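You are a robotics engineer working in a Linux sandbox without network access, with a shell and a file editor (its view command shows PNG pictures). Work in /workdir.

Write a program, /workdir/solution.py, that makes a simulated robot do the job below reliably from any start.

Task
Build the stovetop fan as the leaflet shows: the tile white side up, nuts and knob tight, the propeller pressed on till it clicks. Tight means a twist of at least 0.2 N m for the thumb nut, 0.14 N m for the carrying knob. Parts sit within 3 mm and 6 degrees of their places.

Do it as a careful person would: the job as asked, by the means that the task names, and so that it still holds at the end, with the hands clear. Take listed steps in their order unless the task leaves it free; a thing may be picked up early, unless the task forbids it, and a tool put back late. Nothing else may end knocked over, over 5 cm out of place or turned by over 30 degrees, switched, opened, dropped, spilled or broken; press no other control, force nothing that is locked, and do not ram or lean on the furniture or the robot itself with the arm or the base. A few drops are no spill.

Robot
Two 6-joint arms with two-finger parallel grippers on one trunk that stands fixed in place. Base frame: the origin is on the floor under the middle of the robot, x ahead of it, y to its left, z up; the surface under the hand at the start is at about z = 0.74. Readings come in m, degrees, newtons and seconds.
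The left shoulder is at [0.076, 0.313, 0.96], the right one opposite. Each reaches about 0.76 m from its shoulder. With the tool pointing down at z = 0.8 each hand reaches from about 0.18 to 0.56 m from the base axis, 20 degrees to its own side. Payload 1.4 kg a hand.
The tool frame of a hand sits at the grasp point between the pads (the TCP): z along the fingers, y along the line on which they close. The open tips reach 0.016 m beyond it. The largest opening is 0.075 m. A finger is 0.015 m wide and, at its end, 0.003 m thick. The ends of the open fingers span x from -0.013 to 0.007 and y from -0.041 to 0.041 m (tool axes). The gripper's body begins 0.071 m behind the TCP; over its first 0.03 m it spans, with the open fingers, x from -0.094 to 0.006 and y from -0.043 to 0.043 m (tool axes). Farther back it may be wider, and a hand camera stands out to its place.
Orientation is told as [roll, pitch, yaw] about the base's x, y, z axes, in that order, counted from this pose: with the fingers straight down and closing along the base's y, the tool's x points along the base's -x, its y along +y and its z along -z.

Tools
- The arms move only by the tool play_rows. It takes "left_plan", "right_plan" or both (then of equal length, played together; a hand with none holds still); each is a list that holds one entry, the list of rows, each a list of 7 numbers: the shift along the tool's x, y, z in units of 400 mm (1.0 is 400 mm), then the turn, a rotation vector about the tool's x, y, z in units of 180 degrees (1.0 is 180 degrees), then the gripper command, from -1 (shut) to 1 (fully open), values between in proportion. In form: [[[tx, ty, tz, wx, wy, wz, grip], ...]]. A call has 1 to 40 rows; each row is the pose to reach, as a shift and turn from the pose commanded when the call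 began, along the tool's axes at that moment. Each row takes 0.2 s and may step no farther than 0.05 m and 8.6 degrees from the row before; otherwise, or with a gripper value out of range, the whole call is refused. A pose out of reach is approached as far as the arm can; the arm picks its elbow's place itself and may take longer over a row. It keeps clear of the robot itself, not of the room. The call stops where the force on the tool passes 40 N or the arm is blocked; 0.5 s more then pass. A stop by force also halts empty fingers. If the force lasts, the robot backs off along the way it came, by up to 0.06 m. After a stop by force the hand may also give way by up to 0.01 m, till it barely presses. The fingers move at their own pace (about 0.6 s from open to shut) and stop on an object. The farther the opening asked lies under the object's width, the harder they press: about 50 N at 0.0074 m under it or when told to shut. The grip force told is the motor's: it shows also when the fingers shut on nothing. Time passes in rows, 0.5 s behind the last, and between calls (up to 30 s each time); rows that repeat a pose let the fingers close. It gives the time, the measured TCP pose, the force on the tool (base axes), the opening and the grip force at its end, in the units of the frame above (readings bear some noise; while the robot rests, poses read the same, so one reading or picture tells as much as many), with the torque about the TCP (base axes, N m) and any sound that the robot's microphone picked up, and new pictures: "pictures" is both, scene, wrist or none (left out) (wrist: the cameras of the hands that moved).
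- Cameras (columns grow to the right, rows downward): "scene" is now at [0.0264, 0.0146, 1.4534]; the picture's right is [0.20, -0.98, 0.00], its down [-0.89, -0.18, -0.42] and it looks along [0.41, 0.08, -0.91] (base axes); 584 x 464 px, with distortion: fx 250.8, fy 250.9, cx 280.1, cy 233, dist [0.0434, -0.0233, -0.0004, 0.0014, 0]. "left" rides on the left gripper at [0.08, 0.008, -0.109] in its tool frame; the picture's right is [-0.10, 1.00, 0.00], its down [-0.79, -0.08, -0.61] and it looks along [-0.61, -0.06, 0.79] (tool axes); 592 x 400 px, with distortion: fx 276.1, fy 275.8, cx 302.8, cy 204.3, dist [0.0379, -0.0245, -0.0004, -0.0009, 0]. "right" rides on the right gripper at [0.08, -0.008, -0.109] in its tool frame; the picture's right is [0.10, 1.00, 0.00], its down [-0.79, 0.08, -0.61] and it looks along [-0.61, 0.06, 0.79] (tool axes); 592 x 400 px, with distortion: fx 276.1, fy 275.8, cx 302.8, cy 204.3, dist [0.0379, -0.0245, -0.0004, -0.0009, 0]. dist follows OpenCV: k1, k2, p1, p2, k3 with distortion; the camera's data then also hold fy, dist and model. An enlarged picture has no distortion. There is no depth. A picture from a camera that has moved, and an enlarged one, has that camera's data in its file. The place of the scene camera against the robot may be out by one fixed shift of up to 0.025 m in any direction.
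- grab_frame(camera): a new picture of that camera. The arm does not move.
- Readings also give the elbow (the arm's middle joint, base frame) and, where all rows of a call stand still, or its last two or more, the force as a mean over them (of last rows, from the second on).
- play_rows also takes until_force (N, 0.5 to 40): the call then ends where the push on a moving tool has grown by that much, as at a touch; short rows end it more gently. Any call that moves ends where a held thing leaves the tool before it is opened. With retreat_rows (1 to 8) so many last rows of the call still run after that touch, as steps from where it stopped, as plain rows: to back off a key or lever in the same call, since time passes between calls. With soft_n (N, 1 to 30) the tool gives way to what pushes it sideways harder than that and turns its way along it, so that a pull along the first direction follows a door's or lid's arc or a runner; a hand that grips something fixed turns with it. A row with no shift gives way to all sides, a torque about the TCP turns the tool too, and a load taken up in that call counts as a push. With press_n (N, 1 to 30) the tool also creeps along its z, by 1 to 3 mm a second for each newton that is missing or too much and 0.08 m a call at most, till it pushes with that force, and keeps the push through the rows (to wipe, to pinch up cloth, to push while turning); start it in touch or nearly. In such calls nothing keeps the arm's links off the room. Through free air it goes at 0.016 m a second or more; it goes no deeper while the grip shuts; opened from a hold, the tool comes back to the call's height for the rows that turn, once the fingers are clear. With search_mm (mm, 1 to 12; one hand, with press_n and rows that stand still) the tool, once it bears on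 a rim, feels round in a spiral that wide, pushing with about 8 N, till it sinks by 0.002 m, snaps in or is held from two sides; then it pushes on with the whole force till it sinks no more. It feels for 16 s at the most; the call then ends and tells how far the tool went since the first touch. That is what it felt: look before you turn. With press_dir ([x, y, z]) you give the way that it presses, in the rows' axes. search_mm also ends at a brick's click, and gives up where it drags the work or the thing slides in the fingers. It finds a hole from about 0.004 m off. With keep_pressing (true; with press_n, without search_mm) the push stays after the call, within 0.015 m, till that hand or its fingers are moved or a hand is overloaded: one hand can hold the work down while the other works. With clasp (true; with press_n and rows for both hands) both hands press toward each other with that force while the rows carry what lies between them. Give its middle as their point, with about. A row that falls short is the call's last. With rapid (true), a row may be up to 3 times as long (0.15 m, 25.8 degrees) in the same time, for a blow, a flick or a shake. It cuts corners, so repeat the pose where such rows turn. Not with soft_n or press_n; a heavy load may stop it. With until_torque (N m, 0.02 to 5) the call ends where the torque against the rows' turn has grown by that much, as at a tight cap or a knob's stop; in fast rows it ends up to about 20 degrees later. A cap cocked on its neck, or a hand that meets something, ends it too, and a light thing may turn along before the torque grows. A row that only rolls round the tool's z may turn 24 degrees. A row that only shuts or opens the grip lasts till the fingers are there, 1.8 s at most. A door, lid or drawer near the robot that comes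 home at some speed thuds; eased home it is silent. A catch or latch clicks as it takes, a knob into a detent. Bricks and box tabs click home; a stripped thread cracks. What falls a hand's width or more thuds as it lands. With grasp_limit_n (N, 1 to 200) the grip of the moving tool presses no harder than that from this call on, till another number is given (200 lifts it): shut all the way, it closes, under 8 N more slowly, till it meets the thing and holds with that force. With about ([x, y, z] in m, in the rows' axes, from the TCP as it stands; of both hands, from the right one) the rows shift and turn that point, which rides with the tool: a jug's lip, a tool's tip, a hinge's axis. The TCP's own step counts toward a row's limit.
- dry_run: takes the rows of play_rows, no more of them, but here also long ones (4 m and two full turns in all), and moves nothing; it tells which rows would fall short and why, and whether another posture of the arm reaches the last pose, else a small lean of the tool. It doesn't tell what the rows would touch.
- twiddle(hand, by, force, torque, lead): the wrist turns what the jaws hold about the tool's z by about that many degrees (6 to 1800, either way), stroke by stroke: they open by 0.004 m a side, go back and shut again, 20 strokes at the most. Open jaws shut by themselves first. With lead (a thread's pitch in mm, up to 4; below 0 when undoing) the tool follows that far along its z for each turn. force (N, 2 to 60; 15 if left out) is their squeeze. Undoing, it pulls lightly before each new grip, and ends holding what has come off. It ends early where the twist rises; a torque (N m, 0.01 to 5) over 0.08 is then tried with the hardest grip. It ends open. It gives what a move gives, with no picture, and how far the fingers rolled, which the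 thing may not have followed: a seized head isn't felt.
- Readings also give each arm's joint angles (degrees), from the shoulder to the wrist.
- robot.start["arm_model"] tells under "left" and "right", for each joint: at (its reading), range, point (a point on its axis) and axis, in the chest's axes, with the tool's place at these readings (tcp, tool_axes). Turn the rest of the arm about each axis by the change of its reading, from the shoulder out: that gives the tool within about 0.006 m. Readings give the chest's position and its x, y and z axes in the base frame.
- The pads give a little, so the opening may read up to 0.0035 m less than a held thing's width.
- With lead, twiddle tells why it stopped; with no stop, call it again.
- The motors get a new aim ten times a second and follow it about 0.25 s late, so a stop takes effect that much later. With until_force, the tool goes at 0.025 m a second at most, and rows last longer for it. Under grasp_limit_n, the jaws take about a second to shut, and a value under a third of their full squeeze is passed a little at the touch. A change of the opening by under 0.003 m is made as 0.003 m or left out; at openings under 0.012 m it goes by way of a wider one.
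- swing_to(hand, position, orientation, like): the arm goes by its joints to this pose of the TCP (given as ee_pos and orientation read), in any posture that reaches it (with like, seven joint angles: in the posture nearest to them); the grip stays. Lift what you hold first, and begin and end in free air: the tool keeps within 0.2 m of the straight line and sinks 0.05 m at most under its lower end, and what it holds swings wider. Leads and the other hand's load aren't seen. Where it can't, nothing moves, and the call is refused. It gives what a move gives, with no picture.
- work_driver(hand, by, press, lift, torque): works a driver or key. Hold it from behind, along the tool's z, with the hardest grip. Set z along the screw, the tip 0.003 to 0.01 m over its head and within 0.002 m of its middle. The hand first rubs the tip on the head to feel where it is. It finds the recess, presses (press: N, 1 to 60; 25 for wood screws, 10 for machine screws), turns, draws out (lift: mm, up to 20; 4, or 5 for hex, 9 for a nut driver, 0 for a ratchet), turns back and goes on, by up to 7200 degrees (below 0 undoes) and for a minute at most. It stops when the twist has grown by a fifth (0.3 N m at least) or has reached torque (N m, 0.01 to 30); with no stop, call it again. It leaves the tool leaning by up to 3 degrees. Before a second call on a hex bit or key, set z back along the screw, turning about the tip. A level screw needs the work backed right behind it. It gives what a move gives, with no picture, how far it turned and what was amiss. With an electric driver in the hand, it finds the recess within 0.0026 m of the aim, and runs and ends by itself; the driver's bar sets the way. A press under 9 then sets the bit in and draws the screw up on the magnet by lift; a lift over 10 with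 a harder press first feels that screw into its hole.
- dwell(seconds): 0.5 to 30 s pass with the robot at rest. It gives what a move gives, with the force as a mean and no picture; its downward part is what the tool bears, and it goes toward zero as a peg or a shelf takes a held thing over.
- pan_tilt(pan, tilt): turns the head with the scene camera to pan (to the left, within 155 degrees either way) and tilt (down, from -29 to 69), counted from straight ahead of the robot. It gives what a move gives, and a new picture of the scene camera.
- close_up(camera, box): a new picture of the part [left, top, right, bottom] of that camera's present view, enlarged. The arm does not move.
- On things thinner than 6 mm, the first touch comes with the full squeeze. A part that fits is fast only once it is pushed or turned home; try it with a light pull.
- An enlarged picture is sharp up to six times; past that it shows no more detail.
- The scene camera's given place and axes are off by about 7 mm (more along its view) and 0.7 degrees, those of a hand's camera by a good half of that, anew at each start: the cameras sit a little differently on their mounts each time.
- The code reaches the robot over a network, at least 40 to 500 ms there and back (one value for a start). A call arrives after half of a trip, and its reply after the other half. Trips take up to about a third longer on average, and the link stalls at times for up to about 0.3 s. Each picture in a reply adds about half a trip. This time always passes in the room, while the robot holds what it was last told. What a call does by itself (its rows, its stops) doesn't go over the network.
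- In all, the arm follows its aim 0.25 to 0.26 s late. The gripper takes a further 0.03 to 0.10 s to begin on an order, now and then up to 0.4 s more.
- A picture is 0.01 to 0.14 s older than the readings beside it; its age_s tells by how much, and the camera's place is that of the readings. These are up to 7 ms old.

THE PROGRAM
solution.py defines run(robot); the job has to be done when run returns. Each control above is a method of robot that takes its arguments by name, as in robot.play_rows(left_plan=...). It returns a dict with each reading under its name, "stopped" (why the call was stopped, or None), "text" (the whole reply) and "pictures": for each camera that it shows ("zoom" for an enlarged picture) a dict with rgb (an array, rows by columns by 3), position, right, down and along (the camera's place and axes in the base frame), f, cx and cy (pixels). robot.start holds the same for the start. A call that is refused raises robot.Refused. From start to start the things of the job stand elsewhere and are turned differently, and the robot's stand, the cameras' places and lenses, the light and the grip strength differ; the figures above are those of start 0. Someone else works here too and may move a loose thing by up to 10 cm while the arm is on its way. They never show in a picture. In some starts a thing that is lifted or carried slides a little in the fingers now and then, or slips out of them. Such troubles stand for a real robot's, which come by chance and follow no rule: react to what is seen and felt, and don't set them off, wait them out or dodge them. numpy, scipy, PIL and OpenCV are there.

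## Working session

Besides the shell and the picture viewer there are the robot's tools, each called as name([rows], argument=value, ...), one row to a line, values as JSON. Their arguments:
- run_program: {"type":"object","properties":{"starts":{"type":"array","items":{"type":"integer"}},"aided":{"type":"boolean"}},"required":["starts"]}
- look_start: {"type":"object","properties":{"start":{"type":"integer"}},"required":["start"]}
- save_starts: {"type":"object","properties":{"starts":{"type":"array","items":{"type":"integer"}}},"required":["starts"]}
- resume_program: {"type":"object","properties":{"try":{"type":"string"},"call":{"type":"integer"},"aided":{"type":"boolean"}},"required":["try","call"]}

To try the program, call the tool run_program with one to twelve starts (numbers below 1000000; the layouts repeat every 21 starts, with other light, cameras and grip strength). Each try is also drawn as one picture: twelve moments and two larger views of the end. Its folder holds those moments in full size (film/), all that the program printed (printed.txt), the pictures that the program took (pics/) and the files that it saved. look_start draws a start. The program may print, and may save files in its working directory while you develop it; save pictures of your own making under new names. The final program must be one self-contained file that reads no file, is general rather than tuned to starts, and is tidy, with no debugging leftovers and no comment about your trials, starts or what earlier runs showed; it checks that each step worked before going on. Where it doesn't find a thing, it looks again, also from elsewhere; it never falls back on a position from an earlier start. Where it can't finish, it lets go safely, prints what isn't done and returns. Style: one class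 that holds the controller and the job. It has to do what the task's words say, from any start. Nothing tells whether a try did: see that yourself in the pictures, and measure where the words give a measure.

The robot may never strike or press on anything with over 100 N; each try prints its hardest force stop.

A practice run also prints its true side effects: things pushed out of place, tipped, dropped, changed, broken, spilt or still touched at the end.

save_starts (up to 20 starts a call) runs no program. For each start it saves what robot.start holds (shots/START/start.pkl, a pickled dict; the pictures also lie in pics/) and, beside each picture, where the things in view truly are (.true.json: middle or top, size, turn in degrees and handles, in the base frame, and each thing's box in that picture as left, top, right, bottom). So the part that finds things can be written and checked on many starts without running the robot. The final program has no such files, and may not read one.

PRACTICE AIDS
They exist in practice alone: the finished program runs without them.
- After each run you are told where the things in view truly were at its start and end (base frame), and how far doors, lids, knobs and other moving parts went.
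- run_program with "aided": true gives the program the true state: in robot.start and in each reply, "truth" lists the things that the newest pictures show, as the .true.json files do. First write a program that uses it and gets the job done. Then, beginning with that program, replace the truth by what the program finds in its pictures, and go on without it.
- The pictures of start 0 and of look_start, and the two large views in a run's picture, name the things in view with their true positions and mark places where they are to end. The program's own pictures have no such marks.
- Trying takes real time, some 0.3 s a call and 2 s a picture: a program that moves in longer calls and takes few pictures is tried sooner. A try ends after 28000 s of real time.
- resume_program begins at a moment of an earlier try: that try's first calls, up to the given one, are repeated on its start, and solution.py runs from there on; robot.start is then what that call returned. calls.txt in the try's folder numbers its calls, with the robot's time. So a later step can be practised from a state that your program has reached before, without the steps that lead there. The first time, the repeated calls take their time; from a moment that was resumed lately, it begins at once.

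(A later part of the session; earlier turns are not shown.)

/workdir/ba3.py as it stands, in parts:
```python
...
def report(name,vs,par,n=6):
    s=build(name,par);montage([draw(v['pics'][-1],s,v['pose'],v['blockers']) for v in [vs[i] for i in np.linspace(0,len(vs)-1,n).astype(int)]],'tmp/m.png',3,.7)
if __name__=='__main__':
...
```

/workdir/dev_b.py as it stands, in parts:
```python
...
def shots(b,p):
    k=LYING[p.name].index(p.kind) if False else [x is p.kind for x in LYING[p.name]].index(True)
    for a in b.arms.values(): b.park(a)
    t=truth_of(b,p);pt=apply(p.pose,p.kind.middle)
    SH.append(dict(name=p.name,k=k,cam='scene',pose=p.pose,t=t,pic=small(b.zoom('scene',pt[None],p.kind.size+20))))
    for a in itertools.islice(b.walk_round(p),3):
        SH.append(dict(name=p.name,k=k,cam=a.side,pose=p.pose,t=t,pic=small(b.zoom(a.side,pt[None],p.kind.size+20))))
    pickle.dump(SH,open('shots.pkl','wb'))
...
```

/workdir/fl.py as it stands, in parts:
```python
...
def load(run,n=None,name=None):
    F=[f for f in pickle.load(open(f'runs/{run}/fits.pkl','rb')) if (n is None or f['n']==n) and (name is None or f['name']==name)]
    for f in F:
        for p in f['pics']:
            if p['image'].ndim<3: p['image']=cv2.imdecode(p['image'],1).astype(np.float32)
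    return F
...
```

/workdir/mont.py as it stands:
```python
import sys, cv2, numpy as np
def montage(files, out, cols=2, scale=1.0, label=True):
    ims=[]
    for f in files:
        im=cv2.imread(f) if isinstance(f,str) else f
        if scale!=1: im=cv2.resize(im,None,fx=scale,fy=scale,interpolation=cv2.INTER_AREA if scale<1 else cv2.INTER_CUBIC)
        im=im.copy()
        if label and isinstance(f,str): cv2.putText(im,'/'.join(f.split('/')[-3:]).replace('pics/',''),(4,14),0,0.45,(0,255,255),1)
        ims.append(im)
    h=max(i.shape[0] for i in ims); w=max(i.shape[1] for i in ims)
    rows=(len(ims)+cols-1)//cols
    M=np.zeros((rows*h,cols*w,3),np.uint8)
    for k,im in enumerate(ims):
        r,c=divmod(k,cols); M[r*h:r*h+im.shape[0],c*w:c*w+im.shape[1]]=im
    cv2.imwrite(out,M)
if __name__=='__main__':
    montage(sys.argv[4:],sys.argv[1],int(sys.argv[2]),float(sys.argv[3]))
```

run_program(starts=[1,3,5,8], aided=true)

```text
start 1: the program ran to its end; ended at 363 s after 197 calls; force stops 0; side effects: none; picture: runs/070_start1/film.png
truly, at the start (base frame, m): fan foot middle [0.314, -0.025, 0.791], turned -60.0 degrees; round thermometer middle [0.57, -0.135, 0.747], turned -151.0 degrees; thermo tile middle [0.479, 0.093, 0.745], turned -38.0 degrees; finned block middle [0.587, 0.217, 0.79], turned -105.0 degrees; fan motor middle [0.453, -0.207, 0.755], turned -101.0 degrees; insulating spacer middle [0.545, 0.029, 0.745], turned 3.0 degrees; insulating spacer middle [0.477, 0.157, 0.745], turned 69.0 degrees; thumb nut middle [0.508, -0.279, 0.747], turned -176.0 degrees; thumb nut middle [0.381, -0.318, 0.747], turned 40.0 degrees; carrying knob middle [0.672, -0.027, 0.754], turned -23.0 degrees; propeller middle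 [0.539, -0.455, 0.755], turned 47.0 degrees
truly, at the end (base frame, m):

start 3: the program ran to its end; ended at 673 s after 325 calls; force stops 0; side effects: none; picture: runs/070_start3/film.png
truly, at the start (base frame, m): fan foot middle [0.617, -0.009, 0.791], turned 105.0 degrees; round thermometer middle [0.507, 0.334, 0.747], turned -176.0 degrees; thermo tile middle [0.439, -0.01, 0.745], turned -153.0 degrees; finned block middle [0.513, 0.18, 0.79], turned -85.0 degrees; fan motor middle [0.487, -0.082, 0.755], turned -97.0 degrees; insulating spacer middle [0.458, 0.406, 0.745], turned 68.0 degrees; insulating spacer middle [0.658, 0.314, 0.745], turned 132.0 degrees; thumb nut middle [0.361, -0.029, 0.747], turned 6.0 degrees; thumb nut middle [0.44, -0.381, 0.747], turned -153.0 degrees; carrying knob middle [0.597, 0.168, 0.754], turned -151.0 degrees; propeller middle [0.57, -0.27, 0.755], turned 83.0 degrees
truly, at the end (base frame, m): fan foot middle [0.617, -0.009, 0.791], turned 105.0 degrees; round thermometer middle [0.507, 0.334, 0.747], turned -176.0 degrees; thermo tile middle [0.439, -0.01, 0.745], turned -153.0 degrees; finned block middle [0.338, -0.364, 0.79], turned 37.0 degrees; fan motor middle [0.487, -0.082, 0.755], turned -97.0 degrees; insulating spacer middle [0.458, 0.406, 0.745], turned 68.0 degrees; insulating spacer middle [0.658, 0.314, 0.745], turned 132.0 degrees; thumb nut middle [0.361, -0.029, 0.747], turned 6.0 degrees; thumb nut middle [0.44, -0.381, 0.747], turned -153.0 degrees; carrying knob middle [0.376, -0.199, 0.754], turned -154.0 degrees; propeller middle [0.57, -0.27, 0.755], turned 83.0 degrees

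start 5: the program ran to its end; ended at 330 s after 204 calls; force stops 0; side effects: none; picture: runs/070_start5/film.png
truly, at the start (base frame, m): fan foot middle [0.544, -0.114, 0.791], turned -98.0 degrees; round thermometer middle [0.675, -0.061, 0.747], turned -18.0 degrees; thermo tile middle [0.55, 0.313, 0.745], turned 97.0 degrees; finned block middle [0.736, 0.172, 0.79], turned -101.0 degrees; fan motor middle [0.513, -0.245, 0.755], turned -71.0 degrees; insulating spacer middle [0.465, 0.054, 0.745], turned 142.0 degrees; insulating spacer middle [0.393, 0.096, 0.745], turned -37.0 degrees; thumb nut middle [0.394, -0.095, 0.747], turned -74.0 degrees; thumb nut middle [0.696, -0.179, 0.747], turned -12.0 degrees; carrying knob middle [0.482, 0.348, 0.754], turned 44.0 degrees; propeller middle [0.536, -0.502, 0.755], turned 27.0 degrees
truly, at the end (base frame, m): fan foot middle [0.544, -0.114, 0.791], turned -98.0 degrees; round thermometer middle [0.675, -0.061, 0.747], turned -18.0 degrees; thermo tile middle [0.468, 0.285, 0.76], turned 2.0 degrees; finned block middle [0.736, 0.172, 0.79], turned -101.0 degrees; fan motor middle [0.461, -0.285, 0.755], turned -68.0 degrees; insulating spacer middle [0.351, -0.153, 0.745], turned 159.0 degrees; insulating spacer middle [0.393, 0.096, 0.745], turned -37.0 degrees; thumb nut middle [0.394, -0.095, 0.747], turned -74.0 degrees; thumb nut middle [0.696, -0.179, 0.747], turned -12.0 degrees; carrying knob middle [0.482, 0.348, 0.754], turned 44.0 degrees; propeller middle [0.536, -0.502, 0.755], turned 27.0 degrees

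start 8: the program ran to its end; ended at 622 s after 363 calls; force stops 0; side effects: none; picture: runs/070_start8/film.png
truly, at the start (base frame, m): fan foot middle [0.461, 0.035, 0.791], turned -168.0 degrees; round thermometer middle [0.45, 0.301, 0.747], turned 53.0 degrees; thermo tile middle [0.619, -0.054, 0.745], turned -114.0 degrees; finned block middle [0.741, 0.372, 0.79], turned -10.0 degrees; fan motor middle [0.458, -0.14, 0.755], turned -108.0 degrees; insulating spacer middle [0.474, 0.208, 0.745], turned -70.0 degrees; insulating spacer middle [0.596, 0.293, 0.745], turned 28.0 degrees; thumb nut middle [0.548, -0.119, 0.747], turned 11.0 degrees; thumb nut middle [0.323, -0.047, 0.747], turned -25.0 degrees; carrying knob middle [0.545, 0.391, 0.754], turned 33.0 degrees; propeller middle [0.578, -0.266, 0.755], turned 1.0 degrees
truly, at the end (base frame, m): fan foot middle [0.462, 0.036, 0.791], turned -168.0 degrees; round thermometer middle [0.344, 0.318, 0.747], turned 111.0 degrees; thermo tile middle [0.619, -0.054, 0.745], turned -114.0 degrees; finned block middle [0.741, 0.372, 0.79], turned -10.0 degrees; fan motor middle [0.355, -0.215, 0.755], turned -54.0 degrees; insulating spacer middle [0.474, 0.208, 0.745], turned -70.0 degrees; insulating spacer middle [0.596, 0.293, 0.745], turned 28.0 degrees; thumb nut middle [0.548, -0.119, 0.747], turned 11.0 degrees; thumb nut middle [0.323, -0.047, 0.747], turned -25.0 degrees; carrying knob middle [0.545, 0.391, 0.754], turned 33.0 degrees; propeller middle [0.578, -0.266, 0.755], turned 1.0 degrees
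```

```bash
cd /workdir; for s in 1 3 5 8; do echo == $s; grep -E "PICK|TRUE|setback|Error|TIP_|MAKE" runs/070_start$s/log.txt | cut -c1-130; done; python3 - <<'E'
import pickle,cv2,numpy as np
from mont import montage
ims=[]
for s in (1,3,5,8):
    for d in pickle.load(open(f'runs/070_start{s}/shots.pkl','rb')):
        if d['k']==0: continue
        im=d['pic']['image'][...,::-1];h,w=im.shape[:2];im=im[h//2-130:h//2+130,w//2-130:w//2+130].copy()
        cv2.putText(im,f"{d['name']}{d['k']} {d['cam']}",(4,14),0,.5,(0,255,255),1);ims.append(im)
montage(ims,'tmp/m.png',8,.72)
E
```

```text
== 1
[69 116s] TRUE nut [0.381, -0.318, 0.747] 40.0 0 [0.027, 0.027, 0.014]
[76 152s] TIP_OVER nut
[76 152s] PICK nut ('right', np.int64(460), np.float64(-37.8)) [ 366.6 -325.8]
[90 175s] setback the right arm was stopped: stopped in row 7 (right hand): the held thing left the tool; the commanded pose is no
[132 234s] TRUE block [0.587, 0.217, 0.79] -105.0 0 [0.15, 0.059, 0.101]
[139 250s] TIP_OVER block
[139 250s] PICK block ('left', np.int64(0), np.float64(50.0)) [581.53 208.95]
[165 302s] TRUE block [0.587, 0.217, 0.79] -105.0 0 [0.15, 0.059, 0.101]
[172 317s] TIP_OVER block
[172 317s] PICK block ('left', np.int64(180), np.float64(-42.0)) [459.95 240.4 ]
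[197 362s] TRUE block [0.587, 0.217, 0.79] -105.0 0 [0.15, 0.059, 0.101]
== 3
[88 118s] TRUE knob [0.597, 0.168, 0.754] -151.0 0 [0.03, 0.03, 0.029]
[95 167s] TIP_OVER knob
[95 167s] MAKE_REACHABLE knob
[95 167s] PICK block ('left', 270, 10) [524.92 172.68]
[116 202s] PICK knob ('left', np.int64(150), np.float64(50.0)) [604.8  168.23]
[144 258s] TRUE knob [0.378, 0.236, 0.755] -12.0 93 [0.03, 0.03, 0.029]
[151 272s] TIP_OVER knob
[151 272s] PICK knob ('right', np.int64(0), np.float64(50.0)) [382.33 239.62]
[179 337s] TRUE knob [0.416, -0.119, 0.755] -115.0 177 [0.03, 0.03, 0.029]
[186 353s] TIP_OVER knob
[186 353s] PICK knob ('right', np.int64(270), np.float64(50.0)) [ 420.68 -117.21]
[207 393s] TRUE knob [0.362, -0.202, 0.755] -160.0 93 [0.03, 0.03, 0.029]
[207 393s] TIP_OVER knob
[207 393s] PICK knob ('right', np.int64(180), np.float64(-40.6)) [ 367.87 -206.8 ]
[228 440s] TRUE knob [0.376, -0.199, 0.754] -154.0 0 [0.03, 0.03, 0.029]
[235 467s] TRUE block [0.456, 0.117, 0.79] -44.0 0 [0.15, 0.059, 0.101]
[242 485s] TIP_OVER block
[242 485s] PICK block ('left', 180, 0) [464.47 119.15]
[268 533s] PICK block ('right', np.int64(0), np.float64(50.0)) [460.9  120.35]
[295 601s] TRUE block [0.334, -0.332, 0.769] 6.0 90 [0.15, 0.059, 0.101]
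[303 625s] TIP_OVER block
[303 625s] PICK block ('right', np.int64(180), np.float64(-42.0)) [ 338.53 -357.72]
[325 672s] TRUE block [0.338, -0.364, 0.79] 37.0 0 [0.15, 0.059, 0.101]
== 5
[67 92s] TRUE tile [0.55, 0.313, 0.745] 97.0 0 [0.04, 0.04, 0.01]
[74 116s] TIP_OVER tile
[74 116s] PICK tile ('left', np.int64(90), np.float64(50.0)) [548.39 308.06]
[96 158s] TRUE tile [0.466, 0.286, 0.76] 2.0 90 [0.04, 0.04, 0.01]
[103 170s] TIP_OVER tile
[103 170s] PICK tile ('left', 0, 0) [463.47 284.76]
[115 188s] setback the left arm was stopped: stopped in row 6 (left hand): the held thing left the tool; the commanded pose is now
[142 200s] TRUE spacer [0.465, 0.054, 0.745] 142.0 0 [0.022, 0.022, 0.01]
[149 227s] TIP_OVER spacer
[149 227s] PICK spacer ('right', np.int64(210), np.float64(50.0)) [462.6   50.05]
[172 278s] TRUE spacer [0.346, -0.156, 0.75] -158.0 90 [0.022, 0.022, 0.01]
[179 292s] TIP_OVER spacer
[179 292s] PICK spacer ('right', np.int64(180), np.float64(-39.2)) [ 341.2  -157.85]
[204 329s] TRUE spacer [0.351, -0.153, 0.745] 159.0 0 [0.022, 0.022, 0.01]
== 8
[75 90s] TRUE thermometer [0.45, 0.301, 0.747] 53.0 0 [0.038, 0.038, 0.015]
[82 115s] TIP_OVER thermometer
[82 115s] PICK thermometer ('left', np.int64(180), np.float64(50.0)) [455.81 304.32]
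[106 157s] TRUE thermometer [0.416, 0.315, 0.759] 177.0 90 [0.038, 0.038, 0.015]
[113 171s] TIP_OVER thermometer
[113 171s] PICK thermometer ('left', 0, 0) [413.41 319.17]
[136 203s] PICK thermometer ('left', np.int64(0), np.float64(50.0)) [422.45 320.26]
[162 246s] TRUE thermometer [0.425, 0.319, 0.747] -152.0 180 [0.038, 0.038, 0.015]
[169 258s] TIP_OVER thermometer
[169 258s] PICK thermometer ('left', np.int64(195), np.float64(-37.8)) [421.66 321.07]
[192 294s] TRUE thermometer [0.34, 0.315, 0.759] 24.0 90 [0.038, 0.038, 0.015]
[192 294s] TIP_OVER thermometer
[192 294s] PICK thermometer ('left', np.int64(180), np.float64(-42.0)) [339.32 313.97]
[213 336s] TRUE thermometer [0.344, 0.318, 0.747] 111.0 0 [0.038, 0.038, 0.015]
[215 341s] TRUE motor [0.458, -0.14, 0.755] -108.0 90 [0.038, 0.03, 0.043]
[222 354s] TIP_OVER motor
[222 354s] PICK motor ('left', np.int64(0), np.float64(50.0)) [ 468.64 -137.95]
[248 415s] TRUE motor [0.34, 0.195, 0.761] 166.0 0 [0.038, 0.03, 0.043]
[255 429s] TIP_OVER motor
[255 429s] PICK motor ('left', 180, 0) [343.55 196.83]
[276 460s] PICK motor ('right', np.int64(0), np.float64(50.0)) [339.76 201.44]
[303 519s] TRUE motor [0.341, -0.21, 0.756] 129.0 99 [0.038, 0.03, 0.043]
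[310 533s] TIP_OVER motor
[310 533s] PICK motor ('right', np.int64(180), np.float64(-40.6)) [ 346.39 -204.26]
[335 573s] TRUE motor [0.371, -0.2, 0.761] 18.0 0 [0.038, 0.03, 0.043]
[335 573s] TIP_OVER motor
[335 573s] PICK motor ('right', np.int64(180), np.float64(-42.0)) [ 379.76 -195.89]
[363 621s] TRUE motor [0.355, -0.215, 0.755] -54.0 90 [0.038, 0.03, 0.043]
```

View /workdir/tmp/m.png

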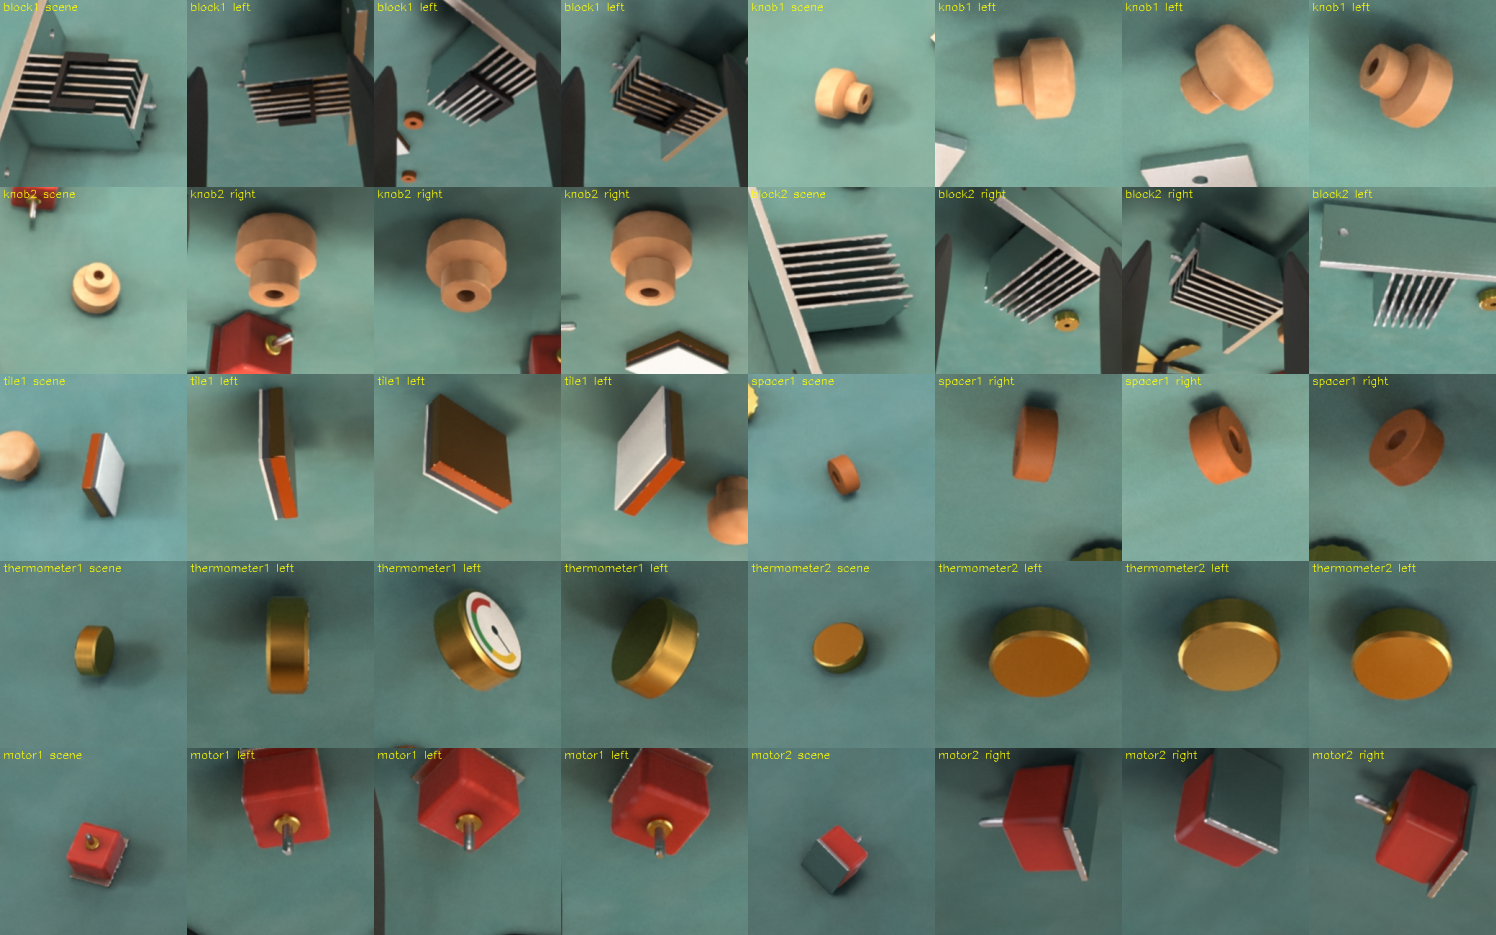

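```bash
cd /workdir; sed -n '/TIP_OVER nut/,/TRUE block/p' runs/070_start1/log.txt | cut -c1-175 | head -40; grep -A16 "PICK tile ('left', 0, 0)" runs/070_start5/log.txt | cut -c1-175; F=runs/070_start1; ls $F/fits | sed -n '/007[6-9]/,/0110/p' | tr '\n' ' '
```

```text
[76 152s] TIP_OVER nut
[76 152s] PICK nut ('right', np.int64(460), np.float64(-37.8)) [ 366.6 -325.8]
[78 160s]     mv r  d [-14.5  36.4 -38.3  35.2 -20.6  90.5] err [ 0.03 -0.2  -0.52  0.23  0.33 -0.36] mm [ 1.7 -1.7  1.8] F [ 0.4 -0.4 -0.2] sag [ 0.1  0.5 -0.2  0.2  0.  -0.2
[79 160s]   fit fan q=0.75 at [ 360.46 -326.34  742.05] yaw -177.3 tilt 0.8 d [ 6.16  0.25  0.6  -0.64 -0.2   0.  ]
[80 163s]     mv r  d [-0.4  1.2  2.5 -3.1 -0.1  0.1] err [ 0.16 -0.23  0.25 -0.12  0.04  0.31] mm [-0.1  1.1  0.5] F [-0.4  0.6  0.5] sag [ 0.1  0.4 -0.1  0.2  0.  -0.2]
[81 163s]   fit fan q=0.67 at [ 360.46 -326.37  741.7 ] yaw -177.3 tilt 1.0 d [-0.    0.03 -0.35 -0.21  0.04 -0.  ]
[82 166s]     mv r  d [ 1.4  4.2  2.3 -7.2 -0.8  1.2] err [ 0.05 -0.   -0.01 -0.16  0.33  0.14] mm [ 0.1 -0.5 -0.8] F [ 0.5 -0.1 -0.3] sag [ 0.1  0.4 -0.1  0.2  0.  -0.2]
[83 166s]   fit fan q=0.64 at [ 360.59 -324.68  742.65] yaw -177.3 tilt 0.8 d [-0.2  -1.7   0.93  0.21 -0.13 -0.  ]
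[84 168s]     mv r  d [ 0.1  0.   0.   0.5 -0.8  0. ] err [-0.01 -0.11  0.12 -0.31  0.34  0.15] mm [ 0.1 -0.9 -0.8] F [-1.   0.3 -0.4] sag [ 0.1  0.4 -0.1  0.2  0.  -0.2]
[85 168s]   fit fan q=0.64 at [ 360.69 -325.15  742.63] yaw -177.3 tilt 0.6 d [-0.08  0.48 -0.02  0.19 -0.11 -0.  ]
[86 170s]     mv r  d [ 0.   0.   0.   0.3 -0.5 -0.2] err [ 0.08 -0.18  0.14 -0.28  0.21  0.22] mm [ 0.4 -0.2 -0.2] F [-1.2 -0.2 -0.6] sag [ 0.1  0.4 -0.1  0.2  0.  -0.2]
[87 170s]   fit fan q=0.64 at [ 360.44 -325.32  742.86] yaw -177.3 tilt 0.6 d [ 0.26  0.16  0.24  0.15 -0.11 -0.  ]
[89 172s]   fit fan q=0.66 at [ 360.83 -325.34  742.84] yaw -177.4 tilt 0.3 d [ 0.05 -0.55  0.27  0.32 -0.01 -0.  ]
[89 172s]   fit fan q=0.67 at [ 360.85 -325.43  742.92] yaw -177.4 tilt 0.7 d [ 0.04 -0.46  0.34  0.69  0.05  0.01]
[89 172s]   fit fan q=0.67 at [ 360.85 -325.46  742.95] yaw -177.4 tilt 0.8 d [ 0.04 -0.43  0.38  0.78  0.05  0.01]
[90 175s] play_rows {} -> stopped in row 7 (right hand): the held thing left the tool; the commanded pose is now the measured one
[90 175s] setback the right arm was stopped: stopped in row 7 (right hand): the held thing left the tool; the commanded pose is now the measured one
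[94 181s]     mv r  d [-1.4 -3.  -4.1  7.8  0.6 -1.4] err [ 0.02  0.   -0.03  0.11  0.1   0.12] mm [-0.2  0.1  0.1] F [ 0.4 -0.9 -0.7] sag [ 0.1  0.4 -0.1  0.2  0.  -0.1]
[95 185s]     mv r  d [-31.4 -55.1  28.2 -10.4  27.2 -42.2] err [-0.14 -0.96  0.05 -0.06 -0.07  0.27] mm [-0.1 -0.2  3.4] F [0.1 0.2 0.5] sag [ 0.1 -0.1 -0.1  0.2  0.   0. ]
[104 185s]   fit foot q=0.80 at [318.42 -23.51 740.16] yaw -60.4 tilt 0.5 d [ -7.78 -20.39   0.16  -0.39  -0.46 123.59]
[105 185s]   fit propeller q=0.85 at [ 518.11 -460.55  749.34] yaw 46.1 tilt 0.4 d [-4.17 -4.77  9.34  0.09  0.41 -1.93]
[106 185s]   fit block q=0.50 at [579.71 198.88 739.08] yaw 74.6 tilt 0.2 d [ -25.69  -40.39   -0.92   -0.14   -0.17 -101.43]
[107 185s]   fit block q=0.79 at [581.65 205.7  739.03] yaw 74.4 tilt 0.1 d [  30.34   30.24   -0.97    0.13    0.06 -101.62]
[108 185s]   fit motor q=0.79 at [ 463.65 -222.3   735.22] yaw -101.3 tilt 0.4 d [-12.58 -11.58  -4.78  -0.11   0.41  78.67]
[109 185s]   fit tile q=0.89 at [468.1   83.88 740.17] yaw 51.7 tilt 0.1 d [-1.18  0.97  0.17 -0.02  0.07  3.73]
[110 185s]   fit thermometer q=0.70 at [ 555.43 -144.36  743.37] yaw -2.6 tilt 0.2 d [-1.63 -1.18  3.37 -0.04  0.21 -2.63]
[111 185s]   fit knob q=0.80 at [662.83 -38.25 737.66] yaw 2.3 tilt 0.3 d [-0.36  0.11 -2.34 -0.08 -0.32  2.33]
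[112 185s]   fit spacer q=0.89 at [534.31  19.65 739.26] yaw -5.1 tilt 0.0 d [ 0.22 -0.42 -0.74 -0.    0.03 -5.06]
[113 185s]   fit spacer q=0.88 at [467.62 147.25 739.65] yaw -3.2 tilt 0.1 d [-0.2  -0.34 -0.35 -0.07 -0.07 -3.18]
[114 185s]   fit nut q=0.79 at [ 494.43 -288.77  741.08] yaw -2.5 tilt 0.2 d [-0.92  0.83  1.08  0.16 -0.04 -2.49]
[115 185s]   fit nut- q=0.45 at [ 498.69 -291.76  733.77] yaw -50.4 tilt 0.4 d [ -5.95   4.74  -6.23   0.44  -0.14 129.61]
[116 185s]   fit nut- q=0.50 at [ 332.82 -341.12  739.77] yaw -44.7 tilt 0.2 d [ -0.44   2.63  -0.23  -0.23   0.09 135.26]
[117 185s]   fit nut- q=0.27 at [850.31 461.42 739.63] yaw 125.8 tilt 0.2 d [ 22.52   7.8   -0.37   0.07   0.15 -54.18]
[118 185s]   fit nut- q=0.24 at [855.1  465.03 740.04] yaw 125.4 tilt 0.3 d [ -3.05 -12.64   0.04   0.11   0.24 -54.56]
[119 185s]   fit nut-- q=0.55 at [ 496.62 -290.14  740.5 ] yaw 8.3 tilt 0.2 d [ 0.45 -0.04  0.5  -0.01 -0.18  8.26]
[120 185s]   fit nut-- q=0.59 at [ 333.3  -342.14  740.81] yaw 10.7 tilt 0.3 d [-0.81 -0.02  0.81 -0.33 -0.03 10.72]
[121 185s]   fit nut-- q=0.15 at [852.34 455.33 740.39] yaw -1.8 tilt 0.1 d [-27.97 -18.84   0.39  -0.03  -0.05  -1.78]
[122 185s]   fit nut-- q=0.14 at [851.77 454.9  740.43] yaw -2.1 tilt 0.1 d [-7.52 -2.26  0.43 -0.03 -0.07 -2.13]
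[123 185s]   fit nut q=0.72 at [ 331.57 -340.1   742.19] yaw -7.9 tilt 0.1 d [-2.01  1.42  2.19  0.13  0.06 -7.88]
[124 185s]   fit nut- q=0.49 at [ 332.92 -341.09  739.69] yaw -45.2 tilt 0.2 d [ -0.54   2.6   -0.31  -0.19   0.06 134.78]
[103 170s] PICK tile ('left', 0, 0) [463.47 284.76]
[105 178s]     mv l  d [   1.8   11.3  -18.1   15.1   -6.5 -124.3] err [-0.1  -0.02 -0.06  0.09 -0.19  0.57] mm [-0.5  0.1  0.2] F [0.3 0.1 0. ] sag [-0.   0.   0.3 -0.1 -0.1 
[106 178s]   fit fing q=0.89 at [464.76 284.48 737.53] yaw -88.8 tilt 0.6 d [ 0.34  1.33 -2.64  0.3  -0.36 -0.14]
[107 180s]     mv l  d [-0.1  1.   2.7 -4.7 -0.3 -0.9] err [ 0.06  0.29 -0.42  0.53 -0.19 -0.14] mm [-0.4 -0.9 -0.5] F [ 3.  -0.3  0.7] sag [-0.   0.1  0.2  0.1 -0.1  0.1]
[108 180s]   fit fing q=0.89 at [465.23 284.19 738.01] yaw -88.8 tilt 0.4 d [ 0.29  0.45  0.49  0.16 -0.06  0.06]
[109 183s]     mv l  d [-0.   4.2  2.7 -7.5  0.1  0.2] err [ 0.05  0.13 -0.36  0.29  0.08 -0.02] mm [ 0.8 -0.3  0.5] F [-0.5 -0.1  0.3] sag [-0.   0.1  0.2  0.1 -0.1  0.1]
[110 183s]   fit fing q=0.89 at [465.12 283.9  737.51] yaw -88.8 tilt 0.4 d [ 0.3  -0.11 -0.5  -0.08 -0.21 -0.02]
[111 184s]     mv l  d [-0.5  0.   0.   0.  -1.4  0. ] err [ 0.03 -0.01  0.03 -0.07  0.09  0.08] mm [0.1 0.  0.1] F [ 0.   0.2 -0.5] sag [-0.   0.1  0.2  0.1 -0.1  0.1]
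[112 184s]   fit fing q=0.89 at [465.11 284.4  737.83] yaw -88.7 tilt 0.5 d [-0.5  -0.01  0.31 -0.05 -0.06  0.08]
[114 186s]   fit fing q=0.88 at [465.6  283.83 737.62] yaw -88.6 tilt 0.1 d [ 0.87  0.12 -0.44  0.13 -0.11 -0.17]
[115 188s] play_rows {} -> stopped in row 6 (left hand): the held thing left the tool; the commanded pose is now the measured one
[115 188s] setback the left arm was stopped: stopped in row 6 (left hand): the held thing left the tool; the commanded pose is now the measured one
[119 193s]     mv l  d [-0.1 -3.3 -4.3  7.6  0.  -0.1] err [ 0.04  0.15  0.24 -0.18  0.06  0.04] mm [-0.9 -0.  -2. ] F [-0.9 -0.3 -0.5] sag [-0.   0.2  0.3  0.  -0.1  0.1]
[120 200s]     mv l  d [-67.6 -46.1  33.9   1.9   1.1  80.8] err [ 0.13 -0.77 -0.22  0.33  0.34 -0.3 ] mm [-0.8  0.1  3.7] F [-0.4 -0.3 -0.4] sag [ 0.  -0.2  0.1  0.2  0.1 -0.
[129 200s]   fit foot q=0.78 at [ 560.11 -120.97  739.36] yaw -98.1 tilt 0.7 d [ 12.99 -11.87  -0.64   0.63   0.38  85.92]
[130 200s]   fit propeller q=0.87 at [ 527.08 -500.92  748.53] yaw 27.1 tilt 0.5 d [  3.55  10.22   8.53  -0.45  -0.09 -20.94]
[131 200s]   fit block q=0.78 at [737.92 166.48 740.53] yaw -101.3 tilt 0.7 d [-29.16 -42.24   0.53   0.59   0.4   82.7 ]
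0079_fan0.jpg 0081_fan0.jpg 0083_fan0.jpg 0085_fan0.jpg 0087_fan0.jpg 0089_fan0.jpg 0104_foot0.jpg 0105_propeller0.jpg 0106_block0.jpg 0107_block0.jpg 0108_motor0.jpg 0109_tile0.jpg 0110_thermometer0.jpg 
```

View /workdir/runs/070_start1/film.png

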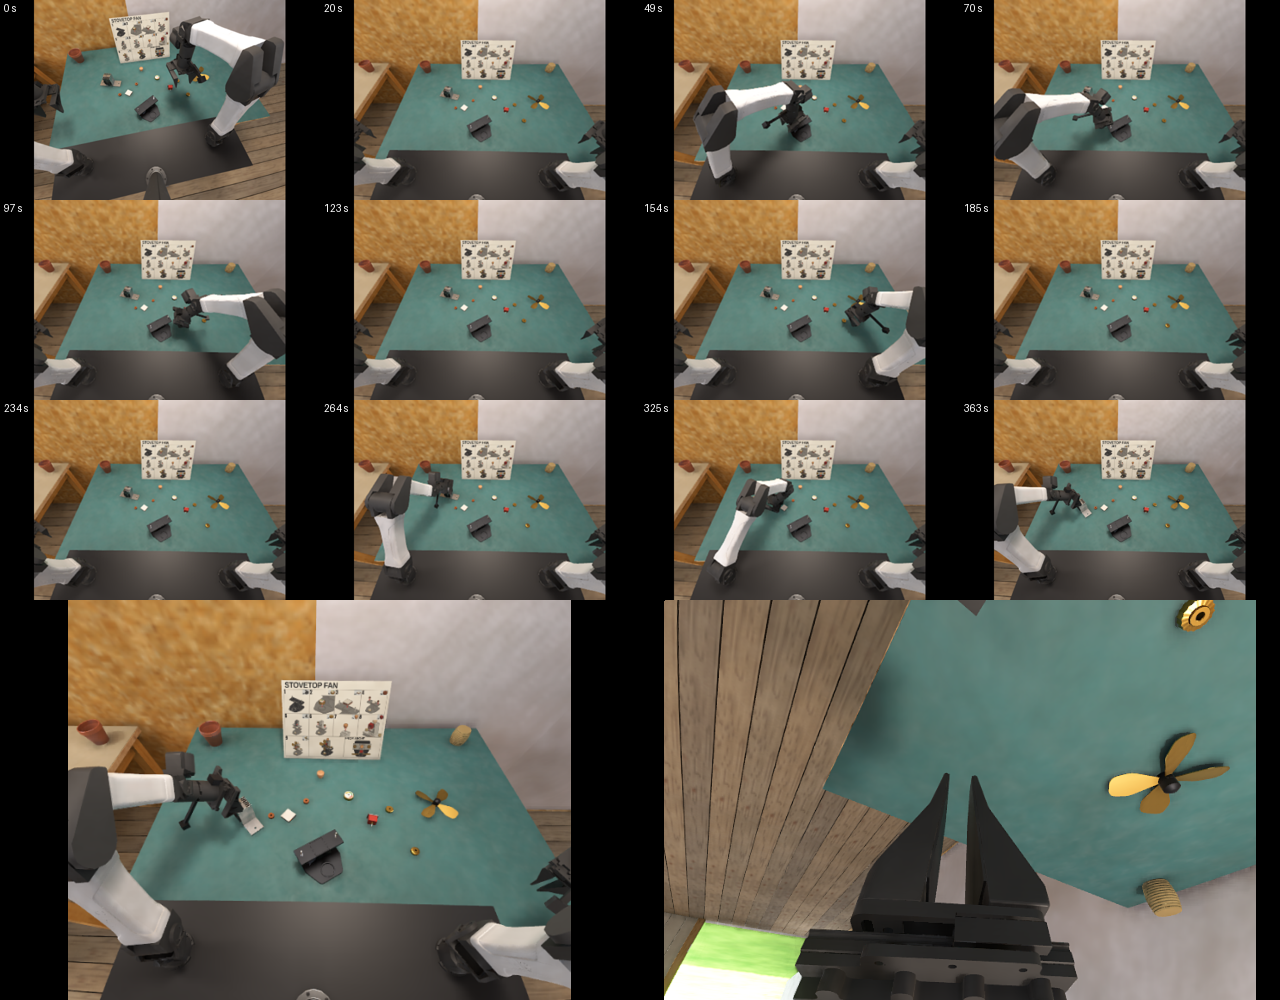

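```bash
cd /workdir; ls; wc -l src/*.py; cat mk.sh
```

```text
__pycache__
ba.py
ba2.py
ba3.py
ba_f.py
built.py
cal1.py
cal2.py
dev_a.py
dev_b.py
dev_c.py
dev_data.py
dev_nut.py
dev_servo.py
devlib.py
ed.py
feas.py
fl.py
kin.py
lg
mk.sh
mock.py
mock2.py
models2.py
models_cal.py
mont.py
off.py
pics
plot.py
runs
shots
site_eval.py
solution.py
src
src_v1
src_v2
src_v3
src_v4
st.py
start0
t.py
t2.py
tmp
views.py
    82 src/a_geometry.py
   142 src/b_shapes.py
   149 src/c_parts.py
   221 src/d_vision.py
    76 src/e_arms.py
   105 src/f_gripper.py
   239 src/k_motion.py
   226 src/l_looking.py
   259 src/m_handling.py
   229 src/n_fitting.py
    91 src/o_a_screwing.py
    99 src/o_z_pressing.py
   118 src/p_job.py
  2036 total
#!/bin/bash
cd /workdir; python3 - "$@" <<'P'
import sys,glob
parts=[open(f).read().rstrip('\n') for f in sorted(glob.glob('src/*.py'))]
out=''
for p in parts: out+=('' if not out else '\n\n' if p.startswith('    ') else '\n\n\n')+p
open('built.py','w').write(out+'\n')
for f in sys.argv[1:]: out+='\n\n\n'+open(f).read()
open('solution.py','w').write(out.rstrip('\n')+'\n')
P
```

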